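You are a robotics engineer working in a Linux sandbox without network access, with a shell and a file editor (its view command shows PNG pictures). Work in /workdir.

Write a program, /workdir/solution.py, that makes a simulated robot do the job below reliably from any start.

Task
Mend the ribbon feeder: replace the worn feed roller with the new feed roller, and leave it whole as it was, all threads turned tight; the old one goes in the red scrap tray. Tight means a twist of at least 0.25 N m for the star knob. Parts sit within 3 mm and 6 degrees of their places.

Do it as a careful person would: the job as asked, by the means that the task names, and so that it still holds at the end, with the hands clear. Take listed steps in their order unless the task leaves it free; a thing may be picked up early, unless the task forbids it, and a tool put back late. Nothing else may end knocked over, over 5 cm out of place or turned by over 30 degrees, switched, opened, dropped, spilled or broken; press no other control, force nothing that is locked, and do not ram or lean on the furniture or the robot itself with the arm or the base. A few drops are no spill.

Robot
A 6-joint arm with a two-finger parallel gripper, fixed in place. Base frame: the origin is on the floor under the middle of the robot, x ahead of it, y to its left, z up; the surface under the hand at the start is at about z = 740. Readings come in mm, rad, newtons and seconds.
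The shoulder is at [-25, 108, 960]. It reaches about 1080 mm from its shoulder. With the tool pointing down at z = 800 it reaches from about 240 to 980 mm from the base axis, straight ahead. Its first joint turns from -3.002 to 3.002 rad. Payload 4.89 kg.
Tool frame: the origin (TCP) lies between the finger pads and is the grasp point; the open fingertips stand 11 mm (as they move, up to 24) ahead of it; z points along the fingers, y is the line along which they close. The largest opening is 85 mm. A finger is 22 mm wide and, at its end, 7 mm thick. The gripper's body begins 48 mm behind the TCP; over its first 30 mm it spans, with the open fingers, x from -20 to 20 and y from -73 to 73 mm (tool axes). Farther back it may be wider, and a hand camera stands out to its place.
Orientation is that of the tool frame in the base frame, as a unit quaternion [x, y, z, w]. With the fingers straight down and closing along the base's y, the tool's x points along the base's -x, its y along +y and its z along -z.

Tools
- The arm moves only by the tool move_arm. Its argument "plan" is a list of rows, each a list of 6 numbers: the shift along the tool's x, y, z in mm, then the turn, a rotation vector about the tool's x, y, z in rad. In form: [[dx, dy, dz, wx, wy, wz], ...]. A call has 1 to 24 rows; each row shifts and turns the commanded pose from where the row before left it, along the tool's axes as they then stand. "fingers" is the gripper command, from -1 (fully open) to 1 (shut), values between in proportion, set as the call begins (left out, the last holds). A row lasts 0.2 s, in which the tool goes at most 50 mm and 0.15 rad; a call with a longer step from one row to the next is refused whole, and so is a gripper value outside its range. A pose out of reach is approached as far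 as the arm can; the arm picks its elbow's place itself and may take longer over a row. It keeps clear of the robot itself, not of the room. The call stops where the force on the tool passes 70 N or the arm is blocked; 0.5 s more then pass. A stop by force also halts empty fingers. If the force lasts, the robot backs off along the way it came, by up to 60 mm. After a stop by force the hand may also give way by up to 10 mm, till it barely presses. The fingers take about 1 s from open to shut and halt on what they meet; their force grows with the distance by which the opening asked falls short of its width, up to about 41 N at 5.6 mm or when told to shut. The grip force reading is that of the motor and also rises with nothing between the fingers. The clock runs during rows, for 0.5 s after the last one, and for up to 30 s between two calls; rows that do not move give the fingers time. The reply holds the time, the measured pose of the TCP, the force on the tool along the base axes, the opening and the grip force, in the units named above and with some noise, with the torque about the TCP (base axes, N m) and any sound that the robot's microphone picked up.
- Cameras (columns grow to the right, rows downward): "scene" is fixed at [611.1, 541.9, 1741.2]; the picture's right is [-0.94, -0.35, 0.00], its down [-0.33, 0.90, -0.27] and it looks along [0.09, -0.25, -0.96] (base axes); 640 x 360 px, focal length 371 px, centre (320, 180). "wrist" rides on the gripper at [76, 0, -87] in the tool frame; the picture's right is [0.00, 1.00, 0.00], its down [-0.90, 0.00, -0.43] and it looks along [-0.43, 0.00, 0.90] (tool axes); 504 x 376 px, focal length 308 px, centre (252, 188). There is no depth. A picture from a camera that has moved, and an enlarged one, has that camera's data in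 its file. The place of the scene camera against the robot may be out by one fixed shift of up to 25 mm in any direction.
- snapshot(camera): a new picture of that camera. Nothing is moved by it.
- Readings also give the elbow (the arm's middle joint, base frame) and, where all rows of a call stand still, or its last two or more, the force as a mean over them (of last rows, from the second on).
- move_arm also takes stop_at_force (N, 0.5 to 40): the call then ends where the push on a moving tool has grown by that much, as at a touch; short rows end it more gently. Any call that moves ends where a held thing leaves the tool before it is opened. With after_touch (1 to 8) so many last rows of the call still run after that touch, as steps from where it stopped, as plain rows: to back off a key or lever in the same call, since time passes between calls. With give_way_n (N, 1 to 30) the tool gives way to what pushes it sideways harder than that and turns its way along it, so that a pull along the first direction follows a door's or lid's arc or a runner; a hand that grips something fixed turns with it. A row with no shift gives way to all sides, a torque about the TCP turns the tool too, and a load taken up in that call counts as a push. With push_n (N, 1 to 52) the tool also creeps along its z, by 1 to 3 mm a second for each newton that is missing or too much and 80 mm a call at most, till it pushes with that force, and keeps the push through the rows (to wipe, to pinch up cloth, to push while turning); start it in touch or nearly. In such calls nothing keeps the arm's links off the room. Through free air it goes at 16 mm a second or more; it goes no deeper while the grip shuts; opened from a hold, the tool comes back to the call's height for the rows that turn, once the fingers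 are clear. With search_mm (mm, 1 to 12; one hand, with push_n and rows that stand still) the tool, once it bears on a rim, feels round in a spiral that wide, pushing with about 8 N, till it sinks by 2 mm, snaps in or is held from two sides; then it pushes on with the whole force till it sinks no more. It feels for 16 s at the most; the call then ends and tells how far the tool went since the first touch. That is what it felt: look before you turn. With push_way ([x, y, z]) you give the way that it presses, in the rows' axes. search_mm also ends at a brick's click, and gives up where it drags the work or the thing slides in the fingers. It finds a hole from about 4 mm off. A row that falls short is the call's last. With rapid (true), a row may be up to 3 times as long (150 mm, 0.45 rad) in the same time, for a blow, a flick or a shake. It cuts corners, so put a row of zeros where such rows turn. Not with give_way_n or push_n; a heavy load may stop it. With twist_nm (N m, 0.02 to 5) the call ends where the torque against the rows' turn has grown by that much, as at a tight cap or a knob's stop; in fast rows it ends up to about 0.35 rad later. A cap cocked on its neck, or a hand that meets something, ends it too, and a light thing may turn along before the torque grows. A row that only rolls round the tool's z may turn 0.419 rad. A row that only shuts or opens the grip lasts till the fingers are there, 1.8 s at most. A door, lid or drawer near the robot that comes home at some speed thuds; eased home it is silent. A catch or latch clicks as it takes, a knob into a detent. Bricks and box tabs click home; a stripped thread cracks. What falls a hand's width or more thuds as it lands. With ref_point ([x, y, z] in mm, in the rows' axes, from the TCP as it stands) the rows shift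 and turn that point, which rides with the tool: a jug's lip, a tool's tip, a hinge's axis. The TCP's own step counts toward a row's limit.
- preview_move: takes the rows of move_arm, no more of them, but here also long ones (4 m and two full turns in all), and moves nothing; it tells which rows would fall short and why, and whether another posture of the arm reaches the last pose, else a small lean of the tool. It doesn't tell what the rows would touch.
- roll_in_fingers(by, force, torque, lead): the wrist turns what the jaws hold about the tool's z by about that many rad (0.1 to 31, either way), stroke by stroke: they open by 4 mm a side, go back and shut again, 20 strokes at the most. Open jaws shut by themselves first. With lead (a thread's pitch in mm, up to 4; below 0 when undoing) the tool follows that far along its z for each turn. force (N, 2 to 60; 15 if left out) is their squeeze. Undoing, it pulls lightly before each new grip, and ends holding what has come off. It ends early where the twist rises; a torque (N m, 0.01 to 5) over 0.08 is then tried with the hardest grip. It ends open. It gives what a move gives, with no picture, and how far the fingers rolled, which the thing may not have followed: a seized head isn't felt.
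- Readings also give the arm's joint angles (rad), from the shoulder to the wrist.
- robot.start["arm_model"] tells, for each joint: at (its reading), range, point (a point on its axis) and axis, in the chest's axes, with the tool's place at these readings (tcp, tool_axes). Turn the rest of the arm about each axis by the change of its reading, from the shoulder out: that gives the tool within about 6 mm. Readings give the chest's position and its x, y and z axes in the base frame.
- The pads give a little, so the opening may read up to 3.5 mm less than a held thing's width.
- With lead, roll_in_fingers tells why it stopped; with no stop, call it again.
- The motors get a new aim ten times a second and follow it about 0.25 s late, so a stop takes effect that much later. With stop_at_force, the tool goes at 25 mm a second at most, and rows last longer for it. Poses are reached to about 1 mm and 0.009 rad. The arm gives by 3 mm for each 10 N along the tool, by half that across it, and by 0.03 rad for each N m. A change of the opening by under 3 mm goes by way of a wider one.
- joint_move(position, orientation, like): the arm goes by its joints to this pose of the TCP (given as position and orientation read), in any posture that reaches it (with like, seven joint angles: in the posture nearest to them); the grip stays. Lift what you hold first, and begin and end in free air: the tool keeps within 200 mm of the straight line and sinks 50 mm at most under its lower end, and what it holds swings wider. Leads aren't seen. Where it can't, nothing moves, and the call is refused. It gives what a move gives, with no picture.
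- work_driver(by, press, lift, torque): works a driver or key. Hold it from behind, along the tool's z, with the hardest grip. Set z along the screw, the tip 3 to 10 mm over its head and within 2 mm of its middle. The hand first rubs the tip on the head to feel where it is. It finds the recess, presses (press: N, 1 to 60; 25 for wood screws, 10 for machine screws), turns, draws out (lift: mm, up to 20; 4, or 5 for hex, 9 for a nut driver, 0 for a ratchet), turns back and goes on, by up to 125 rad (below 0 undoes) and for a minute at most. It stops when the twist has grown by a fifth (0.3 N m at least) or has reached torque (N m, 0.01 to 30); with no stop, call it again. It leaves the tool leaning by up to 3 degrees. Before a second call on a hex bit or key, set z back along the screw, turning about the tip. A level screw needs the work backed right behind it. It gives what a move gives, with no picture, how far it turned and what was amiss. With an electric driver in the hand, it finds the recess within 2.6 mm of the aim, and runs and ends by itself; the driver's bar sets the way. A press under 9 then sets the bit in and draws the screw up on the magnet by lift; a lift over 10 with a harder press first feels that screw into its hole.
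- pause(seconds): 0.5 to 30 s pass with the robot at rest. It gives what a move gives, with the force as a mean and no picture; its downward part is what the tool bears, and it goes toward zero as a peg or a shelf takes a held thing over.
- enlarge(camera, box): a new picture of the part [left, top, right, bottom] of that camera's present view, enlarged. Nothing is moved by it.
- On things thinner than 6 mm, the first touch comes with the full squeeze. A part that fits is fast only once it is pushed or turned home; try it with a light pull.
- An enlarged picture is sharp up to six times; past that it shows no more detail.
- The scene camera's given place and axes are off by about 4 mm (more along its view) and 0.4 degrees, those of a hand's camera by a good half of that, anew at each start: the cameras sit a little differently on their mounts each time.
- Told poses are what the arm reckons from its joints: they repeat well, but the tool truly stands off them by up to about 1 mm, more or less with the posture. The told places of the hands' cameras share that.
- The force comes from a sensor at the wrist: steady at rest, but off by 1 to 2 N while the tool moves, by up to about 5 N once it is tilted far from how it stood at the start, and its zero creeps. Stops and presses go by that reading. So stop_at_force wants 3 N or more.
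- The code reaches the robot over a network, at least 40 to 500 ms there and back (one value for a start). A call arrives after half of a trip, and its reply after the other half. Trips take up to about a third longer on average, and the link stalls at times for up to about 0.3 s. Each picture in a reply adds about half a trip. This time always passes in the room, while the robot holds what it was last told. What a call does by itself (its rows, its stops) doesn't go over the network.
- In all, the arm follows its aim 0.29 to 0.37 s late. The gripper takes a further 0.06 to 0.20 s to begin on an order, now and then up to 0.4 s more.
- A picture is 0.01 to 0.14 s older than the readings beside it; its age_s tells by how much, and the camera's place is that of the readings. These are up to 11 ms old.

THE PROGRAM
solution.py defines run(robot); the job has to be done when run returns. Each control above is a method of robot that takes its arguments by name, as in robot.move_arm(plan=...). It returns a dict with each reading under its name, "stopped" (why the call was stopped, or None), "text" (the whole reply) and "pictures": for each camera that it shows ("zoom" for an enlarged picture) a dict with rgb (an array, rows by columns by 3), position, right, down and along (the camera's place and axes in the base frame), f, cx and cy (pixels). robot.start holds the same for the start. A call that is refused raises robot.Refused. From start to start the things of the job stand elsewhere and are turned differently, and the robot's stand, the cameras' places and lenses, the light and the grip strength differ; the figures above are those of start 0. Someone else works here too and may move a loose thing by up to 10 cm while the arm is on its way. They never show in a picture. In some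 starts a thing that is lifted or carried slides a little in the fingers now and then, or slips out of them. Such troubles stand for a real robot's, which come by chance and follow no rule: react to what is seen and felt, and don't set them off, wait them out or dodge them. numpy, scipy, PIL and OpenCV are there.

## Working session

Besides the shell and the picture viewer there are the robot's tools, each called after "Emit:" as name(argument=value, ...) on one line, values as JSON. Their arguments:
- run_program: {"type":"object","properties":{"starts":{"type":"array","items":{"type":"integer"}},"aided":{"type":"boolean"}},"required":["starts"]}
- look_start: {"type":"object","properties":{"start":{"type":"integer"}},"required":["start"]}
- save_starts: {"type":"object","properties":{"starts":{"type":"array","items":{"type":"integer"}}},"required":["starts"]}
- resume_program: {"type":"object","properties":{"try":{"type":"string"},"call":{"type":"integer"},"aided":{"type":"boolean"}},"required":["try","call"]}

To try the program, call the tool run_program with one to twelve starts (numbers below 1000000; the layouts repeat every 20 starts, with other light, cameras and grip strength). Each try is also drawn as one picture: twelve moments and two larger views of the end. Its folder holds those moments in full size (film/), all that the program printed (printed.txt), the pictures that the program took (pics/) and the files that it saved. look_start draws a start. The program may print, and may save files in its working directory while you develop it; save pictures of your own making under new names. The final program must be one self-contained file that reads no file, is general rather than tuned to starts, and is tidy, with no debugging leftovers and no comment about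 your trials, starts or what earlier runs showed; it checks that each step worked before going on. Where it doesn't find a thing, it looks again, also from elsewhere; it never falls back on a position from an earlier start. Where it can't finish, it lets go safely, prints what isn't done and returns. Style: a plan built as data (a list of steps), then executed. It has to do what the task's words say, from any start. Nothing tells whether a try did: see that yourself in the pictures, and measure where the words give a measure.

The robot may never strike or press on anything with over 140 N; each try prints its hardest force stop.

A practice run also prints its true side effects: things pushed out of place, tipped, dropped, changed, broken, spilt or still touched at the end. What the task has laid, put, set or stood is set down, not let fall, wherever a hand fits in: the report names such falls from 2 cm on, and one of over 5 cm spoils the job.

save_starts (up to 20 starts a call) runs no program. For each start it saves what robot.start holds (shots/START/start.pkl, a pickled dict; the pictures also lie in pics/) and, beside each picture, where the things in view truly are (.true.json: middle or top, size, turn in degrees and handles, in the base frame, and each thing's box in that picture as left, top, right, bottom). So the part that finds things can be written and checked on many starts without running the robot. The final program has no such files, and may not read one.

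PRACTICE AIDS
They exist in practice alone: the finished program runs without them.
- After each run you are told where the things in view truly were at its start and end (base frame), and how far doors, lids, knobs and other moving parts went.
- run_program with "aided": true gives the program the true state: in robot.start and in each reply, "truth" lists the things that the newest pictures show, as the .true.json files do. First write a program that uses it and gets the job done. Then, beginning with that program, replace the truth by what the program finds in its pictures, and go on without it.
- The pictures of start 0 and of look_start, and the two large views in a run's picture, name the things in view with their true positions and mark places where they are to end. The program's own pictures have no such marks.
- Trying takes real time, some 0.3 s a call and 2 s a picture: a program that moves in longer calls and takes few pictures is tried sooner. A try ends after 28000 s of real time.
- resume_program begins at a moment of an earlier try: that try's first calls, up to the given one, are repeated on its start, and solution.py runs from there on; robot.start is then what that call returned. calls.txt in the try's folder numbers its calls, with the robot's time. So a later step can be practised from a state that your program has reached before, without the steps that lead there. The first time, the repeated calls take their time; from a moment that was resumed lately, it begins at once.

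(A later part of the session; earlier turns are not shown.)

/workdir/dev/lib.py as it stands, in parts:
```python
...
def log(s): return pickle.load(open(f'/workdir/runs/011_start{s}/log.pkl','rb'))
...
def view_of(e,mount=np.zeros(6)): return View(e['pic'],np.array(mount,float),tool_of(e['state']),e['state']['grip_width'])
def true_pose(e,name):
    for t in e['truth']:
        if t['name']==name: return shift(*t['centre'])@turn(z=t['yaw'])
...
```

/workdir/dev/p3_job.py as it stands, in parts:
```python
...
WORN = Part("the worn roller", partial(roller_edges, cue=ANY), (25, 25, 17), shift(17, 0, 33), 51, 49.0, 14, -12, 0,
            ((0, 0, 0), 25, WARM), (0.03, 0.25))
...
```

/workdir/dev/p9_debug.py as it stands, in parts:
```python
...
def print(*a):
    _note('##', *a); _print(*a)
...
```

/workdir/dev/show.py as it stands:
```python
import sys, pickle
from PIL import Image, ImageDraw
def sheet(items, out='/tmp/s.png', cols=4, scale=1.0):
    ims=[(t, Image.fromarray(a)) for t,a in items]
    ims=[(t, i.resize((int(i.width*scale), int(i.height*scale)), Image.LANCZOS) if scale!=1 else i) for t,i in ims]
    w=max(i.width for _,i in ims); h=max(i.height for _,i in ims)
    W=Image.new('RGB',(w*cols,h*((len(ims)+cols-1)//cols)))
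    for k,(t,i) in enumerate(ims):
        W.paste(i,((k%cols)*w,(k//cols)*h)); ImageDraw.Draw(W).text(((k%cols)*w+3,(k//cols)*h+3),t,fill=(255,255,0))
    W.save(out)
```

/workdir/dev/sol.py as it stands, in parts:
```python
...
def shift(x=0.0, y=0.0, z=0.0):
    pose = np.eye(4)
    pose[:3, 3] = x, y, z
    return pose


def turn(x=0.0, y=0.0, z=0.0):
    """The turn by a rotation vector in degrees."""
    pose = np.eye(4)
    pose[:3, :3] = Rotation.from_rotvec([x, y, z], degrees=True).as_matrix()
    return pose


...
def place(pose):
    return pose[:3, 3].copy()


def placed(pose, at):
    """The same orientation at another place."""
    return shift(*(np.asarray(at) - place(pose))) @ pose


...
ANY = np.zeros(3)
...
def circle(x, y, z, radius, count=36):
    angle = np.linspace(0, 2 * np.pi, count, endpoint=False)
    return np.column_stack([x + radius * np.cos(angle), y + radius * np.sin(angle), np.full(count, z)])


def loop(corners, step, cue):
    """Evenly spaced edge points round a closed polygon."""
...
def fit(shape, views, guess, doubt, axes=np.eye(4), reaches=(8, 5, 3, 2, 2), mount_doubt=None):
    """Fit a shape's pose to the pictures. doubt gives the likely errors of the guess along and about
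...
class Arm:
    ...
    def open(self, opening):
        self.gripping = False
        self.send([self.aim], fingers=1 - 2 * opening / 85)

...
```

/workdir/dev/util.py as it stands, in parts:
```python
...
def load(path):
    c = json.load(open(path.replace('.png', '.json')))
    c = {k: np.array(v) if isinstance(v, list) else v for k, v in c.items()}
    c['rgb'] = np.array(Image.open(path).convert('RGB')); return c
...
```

```bash
cd /workdir && sed -n '3p;28p;30p' runs/013_start0/calls.txt | cut -c1-400; cut -c1-150 runs/013_start5/trace.txt | grep -n -e "##" -e "lower " -e in_hand -e located -e "feeder \[" | cut -c1-130; cut -c1-150 runs/013_start0/trace.txt | sed -n '/^135 t/,/^185 t/p' | grep -v -e "^> " -e PIC | cut -c1-130
```

```text
3 5.4 s move_arm
28 52.7 s move_arm
30 58.2 s move_arm
18:  feeder [679.5 369.2 739.2] y90.2 t0.0 mount [-1.11  2.29  0.36 -0.01 -0.    0.14] bare [161.81 160.33 143.56]
19:## done: find the feeder
25:  located [679.4 309.7 817.7] y90.0 t0.0
94:  in_hand [0.2 0.6 7.4] [ 0.1 -0.1  0.1] at [678.6 308.1 844.1] y149.7 t0.2
100:  in_hand [0.4 0.6 7.2] [0.1 0.1 0.2] at [555.  278.1 851.3] y150.2 t0.4
106:< lower 4.036914462616551
111:  in_hand [0.7 0.6 7.6] [0.1 0.1 0.2] at [536.9 200.4 851.8] y150.1 t0.1
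117:< lower 3.45038228452745
125:  located [537.3 199.8 752.8] y151.0 t0.5
126:## done: unscrew the star knob and set it aside
132:  located [679.8 368.9 799.3] y89.9 t0.6
153:  in_hand [ 0.5  0.3 20.1] [ 0.1 -0.4 -0.2] at [678.8 369.3 839.1] y90.1 t0.4
158:  in_hand [ 0.2  0.2 20.4] [ 0.1 -0.7 -0.2] at [554.2 399.1 838.5] y90.1 t0.5
162:< lower 0.619014103880204
170:  located [554.2 398.7 744.6] y90.2 t0.8
171:## done: lift off the bridge and set it aside
177:  located [679.5 385.6 772.8] y90.2 t0.2
199:  in_hand [ 0.1  0.2 14.6] [ -0.6   0.4 -11.9] at [679.3 385.7 845.1] y90.2 t0.5
204:  in_hand [-0.   0.3 14.8] [ -0.4   0.5 -11.9] at [649.  655.4 844.1] y102.1 t0.0
211:< lower 0.509979336293668
219:  located [649.8 654.3 760.1] y102.1 t0.3
220:## done: put the worn roller in the scrap tray
239:  located [749.5  76.4 756.5] y90.2 t0.2
255:  in_hand [-0.7 -0.9 14.5] [  -0.5    0.2 -142. ] at [749.5  76.1 845.1] y90.2 t0.3
261:  in_hand [ 0.9 -0.  14.8] [  -0.7    0.3 -142. ] at [678.3 385.5 845.2] y-139.7 t0.0
268:< lower 50.62968805725495
274:  in_hand [ 0.5 -0.1 14.4] [  -0.6    0.4 -142. ] at [680.  386.3 844.6] y-139.7 t0.0
279:  in_hand [ 0.6 -0.2 14.5] [  -0.7    0.2 -142. ] at [680.2 386.3 844.5] y-139.7 t0.0
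286:< lower 51.15875018782208
292:  in_hand [ 0.5  0.3 14.4] [  -0.6    0.4 -142. ] at [679.2 386.4 845.1] y-139.7 t0.0
297:  in_hand [ 0.5  0.4 14.4] [  -0.7    0.3 -142. ] at [679.2 386.4 845.1] y-139.7 t0.0
304:< lower 52.402798119778936
310:  in_hand [ 0.3  0.1 14.4] [  -0.7    0.4 -142. ] at [679.1 387.6 844.5] y-139.7 t0.0
315:  in_hand [ 0.4  0.  14.4] [  -0.7    0.3 -142. ] at [679.6 386.4 844.8] y-140.2 t0.0
321:< lower 0.624760369793421
325:  in_hand [ 0.6  0.  14.4] [  -0.7    0.1 -142. ] at [679.4 385.1 772.8] y-140.2 t0.1
333:  located [679.6 385.1 773.1] y-140.2 t0.3
334:## done: put the new roller on the shaft
340:  located [554.2 398.8 744.4] y90.2 t0.8
356:  in_hand [ 0.   0.6 20.1] [ 0.2 -0.6 -0.1] at [553.8 399.4 839. ] y90.1 t0.5
362:  in_hand [ 0.2  0.2 19.8] [ 0.1 -0.5 -0.1] at [679.8 369.5 838.9] y90.1 t0.1
367:< lower 0.06458273885721155
371:  in_hand [ 0.1  0.2 19.8] [ 0.2 -0.5 -0.1] at [679.9 369.9 799.3] y90.2 t0.4
379:  located [679.8 369.8 799.1] y90.2 t0.5
380:## done: put the bridge back on its pins
386:  located [537.2 200.  751.9] y151.2 t0.4
402:  in_hand [-0.1 -0.9 15.2] [ -0.    0.  179.9] at [536.8 198.5 843.9] y151.2 t0.0
408:  in_hand [-0.3  0.9 14.9] [ -0.2  -0.  179.8] at [678.9 308.1 844.1] y-44.4 t0.1
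415:  in_hand [-0.3  0.8 15. ] [ -0.2   0.1 179.8] at [679.3 309.5 844. ] y-44.4 t0.1
420:< lower -0.1334932097726096
424:  in_hand [-0.6  0.7 15.1] [  0.3  -0.  179.7] at [679.2 309.6 825.4] y-44.3 t0.1
436:  located [679.3 309.1 824.3] y75.4 t0.3
489:  located [679.2 309.8 817. ] y128.6 t0.3
490:## done: screw the star knob back on
496:  located [679.3 309.6 817.6] y128.5 t0.3
521:  located [680.  309.4 817.4] y169.9 t0.1
522:## done: tighten the star knob
135 t 277.6 21  [780.4, 271.7, 1061.3] y10.6 t0.3 j0 F [0.16, -0.97, -0.09] T 0.0 w 85.2  
  fit roller 1.00 [700.7  85.4 757.5] y89.9 t0.3 moved [ 0.3  0.3 -0.2]
  fit roller 0.93 [699.9  90.8 769.4] y89.9 t0.5 moved [-0.5  1.1 -0.3]
  fit roller 0.91 [699.6  92.5 773.3] y89.9 t0.6 moved [-0.8  1.3 -0.3]
  fit roller 0.47 [696.7 115.9 824.6] y89.9 t0.3 moved [ 1.3 -0.1 -0. ]
137 t 280.7 7  [796.8, 183.6, 1061.2] y10.6 t0.3 j-7 F [0.15, -1.51, 0.01] T 0.01 w 85.2  
  fit roller 0.93 [700.7  85.6 757.9] y89.9 t0.7 moved [0.  0.2 0.5]
139 t 282.2 1 {'fingers': -1.0} [796.8, 183.8, 1061.1] y10.6 t0.3 j-7 F [0.15, -1.05, 0.57] T 0.01 w 85.2  
140 t 285.8 13  [700.6, 86.6, 875.3] y10.6 t0.2 j-15 F [0.01, -0.75, -0.26] T 0.01 w 85.2  
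  fit roller 0.95 [700.5  85.8 757.9] y89.9 t0.7 moved [-0.3  0.2 -0. ]
  located [700.5  85.8 757.9] y89.9 t0.7
142 t 287.7 1 {'fingers': -0.64} [700.6, 86.7, 875.4] y10.6 t0.2 j-15 F [-0.12, -0.96, 0.27] T 0.0 w 70.0  
143 t 290.6 10  [700.3, 86.5, 804.5] y-2.2 t0.7 j-2 F [0.42, -1.16, 0.04] T 0.03 w 70.0  
  fit roller 1.00 [700.3  86.  758.1] y89.9 t0.3 moved [-0.1  0.1  0.2]
145 t 292.3 2  [700.5, 86.6, 804.7] y-2.2 t0.2 j-2 F [0.5, -1.7, 0.5] T 0.03 w 70.0  
146 t 294.6 2 {'stop_at_force': 6} [700.5, 86.3, 771.9] y-2.2 t0.2 j-2 F [-0.3, -0.5, -0.2] T 0.02 w 70.0  
  fit roller 0.97 [700.3  85.8 758. ] y89.9 t0.2 moved [-0.1 -0.1 -0.2]
148 t 297.4 1 {'fingers': 1.0} [700.5, 86.2, 772.6] y-2.2 t0.3 j-2 F [0.02, -0.58, 0.73] T 0.01 w 49.6  
149 t 301.8 5 {'stop_at_force': 12} [700.1, 85.9, 860.8] y-2.2 t0.3 j-2 F [-0.4, -1.2, 0.0] T 0.01 w 49.6  
  fit roller 0.95 [700.2  86.8 846.1] y89.9 t0.2 moved [ 0.3  1.3 -0.1]
  in_hand [-0.1  1.  14.7] [ -0.   -0.1 -92.1] at [700.2  86.8 846.1] y89.9 t0.2
151 t 305.8 13  [782.0, 288.4, 861.4] y77.8 t0.2 j-66 F [-0.12, -1.03, -0.64] T 0.03 w 49.6  
  fit roller 0.99 [782.2 288.5 847. ] y169.9 t0.6 moved [ 1.2 -0.1  0.3]
  in_hand [-0.2 -0.2 14.4] [ -0.5   0.2 -92.1] at [782.2 288.5 847. ] y169.9 t0.6
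  fit feeder_edges 0.97 [780.5 271.  740.6] y89.9 t0.0 moved [-0.2 -0.  -0. ]
153 t 307.5 2  [780.2, 287.5, 861.0] y77.8 t0.7 j-66 F [0.5, -1.9, -0.5] T 0.01 w 49.6  
154 t 310.1 24 {'stop_at_force': 4.5} [779.8, 287.0, 839.6] y77.8 t0.7 j-66 F [0.4, -1.6, 1.5] T 0.03 w 49.6 stopped in row 6: the
155 t 311.4 2  [779.8, 287.0, 839.6] y77.8 t0.7 j-66 F [-0.7, -1.5, 0.1] T 0.02 w 49.6  
156 t 312.9 24 {'stop_at_force': 4.5} [779.8, 286.7, 839.3] y77.8 t0.7 j-66 F [0.8, -1.7, 0.4] T 0.02 w 49.6 stopped in row 4: the
< lower 51.296259453162406
157 t 314.7 2 {'stop_at_force': 12} [780.0, 287.0, 860.4] y77.8 t0.7 j-66 F [-0.7, -1.1, -1.3] T -0.01 w 49.6  
  fit roller 0.98 [780.5 287.1 846.3] y169.9 t0.3 moved [-0.8  4.1 -3.7]
  in_hand [-0.1 -0.3 14.1] [ -0.5   0.2 -92.1] at [780.5 287.1 846.3] y169.9 t0.3
159 t 316.6 2  [779.6, 287.7, 861.0] y77.8 t0.7 j-66 F [0.1, -1.4, -1.1] T 0.0 w 49.6  
  fit roller 0.98 [780.  288.  846.8] y169.9 t0.2 moved [-0.   0.1 -0.1]
  in_hand [-0.2 -0.3 14.2] [ -0.5   0.2 -92.1] at [780.  288.  846.8] y169.9 t0.2
  fit feeder_edges 0.97 [780.5 271.  740.6] y89.9 t0.0 moved [-0.2 -0.  -0. ]
161 t 318.3 2  [779.6, 287.7, 861.0] y77.8 t0.7 j-66 F [-0.2, -1.1, -0.4] T -0.01 w 49.6  
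162 t 320.5 24 {'stop_at_force': 4.5} [780.3, 287.9, 840.4] y77.8 t0.7 j-66 F [0.5, -2.1, 0.9] T 0.03 w 49.6 stopped in row 5: the
163 t 321.8 2  [780.3, 287.9, 840.4] y77.8 t0.7 j-66 F [0.0, -2.5, 0.6] T 0.03 w 49.6  
164 t 323.3 24 {'stop_at_force': 4.5} [780.3, 287.6, 840.0] y77.8 t0.7 j-66 F [0.0, -2.4, 0.9] T 0.02 w 49.6 stopped in row 4: the
< lower 52.23101874119902
165 t 325.1 2 {'stop_at_force': 12} [780.4, 287.5, 861.0] y77.8 t0.4 j-66 F [-0.6, -1.5, -0.5] T 0.0 w 49.6  
  fit roller 0.99 [780.5 288.  846.6] y169.9 t0.2 moved [ 0.8  1.9 -3.2]
  in_hand [-0.4 -0.  14.4] [ -0.5   0.4 -92.1] at [780.5 288.  846.6] y169.9 t0.2
167 t 326.9 2  [780.6, 287.6, 861.0] y77.8 t0.4 j-66 F [-0.1, -1.3, -1.1] T 0.02 w 49.6  
  fit roller 0.99 [780.7 288.  846.6] y169.9 t0.2 moved [-0.1 -0.1 -0. ]
  in_hand [-0.3 -0.  14.4] [ -0.5   0.3 -92.1] at [780.7 288.  846.6] y169.9 t0.2
  fit feeder_edges 0.96 [780.6 271.  740.6] y89.9 t0.0 moved [-0.1 -0.  -0. ]
169 t 328.7 2  [781.0, 289.0, 860.8] y77.8 t0.4 j-66 F [-0.1, -1.8, -0.8] T 0.0 w 49.6  
170 t 331.1 24 {'stop_at_force': 4.5} [781.2, 289.2, 840.6] y77.8 t0.4 j-66 F [0.1, -1.5, 0.6] T 0.0 w 49.6 stopped in row 6: the 
171 t 332.4 2  [781.2, 289.2, 840.6] y77.8 t0.4 j-66 F [0.5, -1.8, 0.6] T 0.01 w 49.6  
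172 t 333.9 24 {'stop_at_force': 4.5} [781.2, 289.2, 840.6] y77.8 t0.4 j-66 F [-0.2, -1.9, 1.0] T 0.02 w 49.6 stopped in row 4: th
< lower 52.6103720648249
173 t 335.6 2 {'stop_at_force': 12} [780.9, 288.8, 860.2] y77.8 t0.4 j-66 F [0.0, -0.5, -0.4] T 0.02 w 49.6  
  fit roller 0.99 [781.4 289.4 846. ] y169.9 t0.3 moved [ 1.   1.6 -2.2]
  in_hand [-0.6 -0.4 14.2] [ -0.5   0.4 -92.1] at [781.4 289.4 846. ] y169.9 t0.3
175 t 337.5 2  [780.3, 287.6, 860.9] y77.8 t0.4 j-66 F [-0.9, -1.0, -1.2] T 0.0 w 49.6  
  fit roller 0.99 [780.8 287.9 846.4] y169.9 t0.3 moved [ 0.  -0.3 -0.4]
  in_hand [-0.3 -0.4 14.5] [ -0.5   0.4 -92.1] at [780.8 287.9 846.4] y169.9 t0.3
  fit feeder_edges 0.94 [780.6 271.  740.6] y89.9 t0.0 moved [-0.1 -0.  -0. ]
177 t 339.2 2  [780.0, 286.4, 860.3] y78.2 t0.6 j-67 F [0.3, -1.5, -1.5] T 0.01 w 49.6  
178 t 345.5 24 {'stop_at_force': 4.5} [780.3, 286.5, 806.1] y78.2 t0.5 j-67 F [-0.6, -1.3, -0.6] T 0.04 w 49.6  
179 t 349.1 15 {'stop_at_force': 4.5} [780.3, 286.6, 788.8] y78.2 t0.5 j-67 F [-0.4, -1.2, 1.4] T 0.02 w 49.6 stopped in row 14: t
< lower 0.6939055045191935
  fit roller 0.91 [780.5 286.4 774.7] y170.4 t0.2 moved [-0.4 -0.5  0.4]
  in_hand [ 0.2 -0.2 14.1] [ -0.4  -0.1 -92.1] at [780.5 286.4 774.7] y170.4 t0.2
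181 t 350.9 1 {'fingers': -0.59} [780.3, 286.6, 788.8] y78.2 t0.5 j-67 F [-0.52, -1.28, 0.76] T 0.03 w 67.6  
182 t 352.5 1 {'fingers': -1.0} [780.3, 286.6, 788.8] y78.2 t0.5 j-67 F [-0.4, -1.31, 0.82] T 0.02 w 85.2  
183 t 354.8 7  [780.9, 286.4, 875.4] y78.2 t0.4 j-67 F [-0.9, -1.5, 0.1] T 0.0 w 85.2  
  fit roller 1.00 [780.9 286.6 775.4] y170.4 t0.3 moved [0.4 0.2 0.7]
  located [780.9 286.6 775.4] y170.4 t0.3
## done: put the new roller on the shaft
185 t 356.3 1 {'fingers': -1.0} [780.9, 286.4, 875.4] y78.2 t0.4 j-67 F [-0.68, -1.11, 0.02] T 0.01 w 85.2  
```

```bash
cd /workdir && cat > dev/t10.py <<'EOF'
from lib import *
from functools import partial
def holes(x,r):
    return lambda eye: np.vstack([loop(circle(x,0,6,r),0.5,ANY)])
for s in (0,1,3):
    L=log(s); T=true_pose(L[0],'roller bridge')@shift(z=-60)@turn(z=180)
    F=fit(feeder_edges,[view_of(e) for e in L[:7]],T,[5,5,5,.15,.15,2],mount_doubt=[2.5]*3+[.3]*3)
    print(s)
    for i in (18,19,21,40,41,42,44):
        v=view_of(L[i],F.mount); B=fit(bridge_edges,[v],true_pose(L[i],'roller bridge')@turn(z=180),[3,3,1,.5,.5,5]).pose
        print('  holes',[place(inv(B)@fit(holes(x,r),[v],B,[1,1,.001,.001,.001,.001],reaches=(3,2,2)).pose)[:2].round(2).tolist() for x,r in ((-60,4.8),(17,4.6),(60,4.6))])
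    for i,sh,nm in [(i,WORN.shape,'worn feed roller') for i in (22,23,24)]+[(i,knob_edges,'star knob') for i in (2,3,5,7,8)]+[(i,bridge_edges,'roller bridge') for i in (14,15,16)]:
        v=view_of(L[i],F.mount); P=true_pose(L[i],nm)@turn(z=180); P=placed(P,place(P)+place(F.pose)-place(T))
        R=fit(sh,[v],P,[3,3,.3,.1,.1,5]).pose
        F2=fit(feeder_edges,[v],F.pose,[.5,.5,.1,.01,.01,.1],reaches=(3,2,2)).pose
        print('  ',nm,place(inv(F.pose)@R),place(inv(F2)@R))
L=pickle.load(open('runs/013_start0/log.pkl','rb'))
sheet([(L[i]['tag'],L[i]['pic']['rgb']) for i in range(len(L)) if L[i]['tag'] in ('152','198','224','113')],'/tmp/s.png',2,1.4)
EOF
python3 dev/t10.py
```

```text
0
  holes [[0.01, 0.04], [-0.2, -0.02], [0.18, 0.06]]
  holes [[0.02, -0.0], [-0.21, -0.03], [0.26, 0.01]]
  holes [[0.11, -0.01], [-0.14, 0.01], [0.31, 0.01]]
  holes [[0.21, 0.05], [-0.17, 0.0], [0.3, 0.04]]
  holes [[0.12, -0.0], [-0.08, 0.05], [0.32, -0.01]]
  holes [[0.12, 0.02], [-0.19, -0.01], [0.17, 0.05]]
  holes [[0.02, -0.01], [-0.19, 0.0], [0.25, -0.07]]
   worn feed roller [16.01  0.08 33.03] [16.08 -0.   33.05]
   worn feed roller [15.73  0.3  33.16] [15.9   0.17 33.19]
   worn feed roller [15.8   0.39 33.39] [15.8   0.39 33.39]
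   star knob [-60.38   0.2   78.9 ] [-60.4    0.14  78.9 ]
   star knob [-60.46   0.14  78.92] [-60.4    0.18  78.91]
   star knob [-59.9    0.19  78.93] [-60.03   0.14  78.95]
   star knob [-60.38   0.66  78.82] [-59.9    0.44  78.84]
   star knob [-60.46   0.38  78.61] [-60.19   0.5   78.61]
   roller bridge [-0.58  0.14 60.11] [-0.53  0.18 60.14]
   roller bridge [-0.62  0.42 60.16] [-0.69  0.19 60.17]
   roller bridge [-0.75  0.59 60.13] [-0.75  0.29 60.15]
1
  holes [[0.05, 0.03], [-0.17, 0.05], [0.17, 0.04]]
  holes [[0.06, 0.0], [-0.13, 0.05], [0.18, -0.02]]
  holes [[0.07, 0.0], [-0.17, 0.01], [0.1, 0.02]]
  holes [[0.04, 0.01], [-0.12, 0.0], [0.33, 0.01]]
  holes [[0.07, -0.01], [-0.16, 0.02], [0.21, 0.01]]
  holes [[0.06, 0.01], [-0.14, 0.06], [0.28, 0.02]]
  holes [[0.03, 0.0], [-0.17, 0.05], [0.17, -0.02]]
   worn feed roller [16.67 -0.36 33.01] [16.68 -0.02 33.03]
   worn feed roller [16.7  -0.49 33.19] [16.6  -0.01 33.18]
   worn feed roller [17.   -0.35 33.26] [17.   -0.35 33.26]
   star knob [-60.33   0.15  78.94] [-60.42   0.07  78.92]
   star knob [-60.24  -0.02  78.95] [-60.27   0.    78.94]
   star knob [-59.98   0.37  78.98] [-59.99   0.37  78.99]
   star knob [-59.7   -0.22  78.85] [-59.59   0.26  78.88]
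   star knob [-58.93   0.32  78.89] [-59.56   0.6   78.9 ]
   roller bridge [ 0.06 -0.22 60.03] [ 0.09  0.04 60.05]
   roller bridge [ 0.14 -0.29 60.03] [ 0.14 -0.01 60.04]
   roller bridge [ 0.29 -0.5  60.  ] [ 0.29  0.06 60.02]
3
  holes [[0.01, 0.03], [-0.2, 0.01], [0.14, 0.02]]
  holes [[-0.03, -0.01], [-0.25, 0.02], [0.1, -0.01]]
  holes [[0.05, 0.0], [-0.2, 0.04], [0.15, 0.05]]
  holes [[0.02, 0.0], [-0.26, 0.02], [0.2, -0.03]]
  holes [[0.05, 0.01], [-0.22, 0.05], [0.13, 0.07]]
  holes [[0.05, 0.0], [-0.22, -0.01], [0.17, 0.01]]
  holes [[-0.02, 0.01], [-0.2, 0.05], [0.11, 0.01]]
   worn feed roller [16.62  0.   32.99] [16.51 -0.05 33.  ]
   worn feed roller [16.75 -0.18 33.04] [16.71 -0.06 33.07]
   worn feed roller [16.36 -0.07 33.01] [16.36 -0.07 33.01]
   star knob [-60.28   0.04  78.89] [-60.32  -0.04  78.89]
   star knob [-60.2    0.06  78.89] [-60.18   0.09  78.9 ]
   star knob [-60.37   0.13  78.92] [-60.09   0.16  78.93]
   star knob [-59.92   0.18  78.8 ] [-59.89   0.06  78.82]
   star knob [-59.93   0.43  78.79] [-59.95   0.23  78.8 ]
   roller bridge [ 0.01  0.2  59.91] [ 0.09 -0.04 59.94]
   roller bridge [ 0.11 -0.14 60.01] [-0.03 -0.02 60.01]
   roller bridge [ 0.14  0.01 60.04] [ 0.14 -0.04 60.06]
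```

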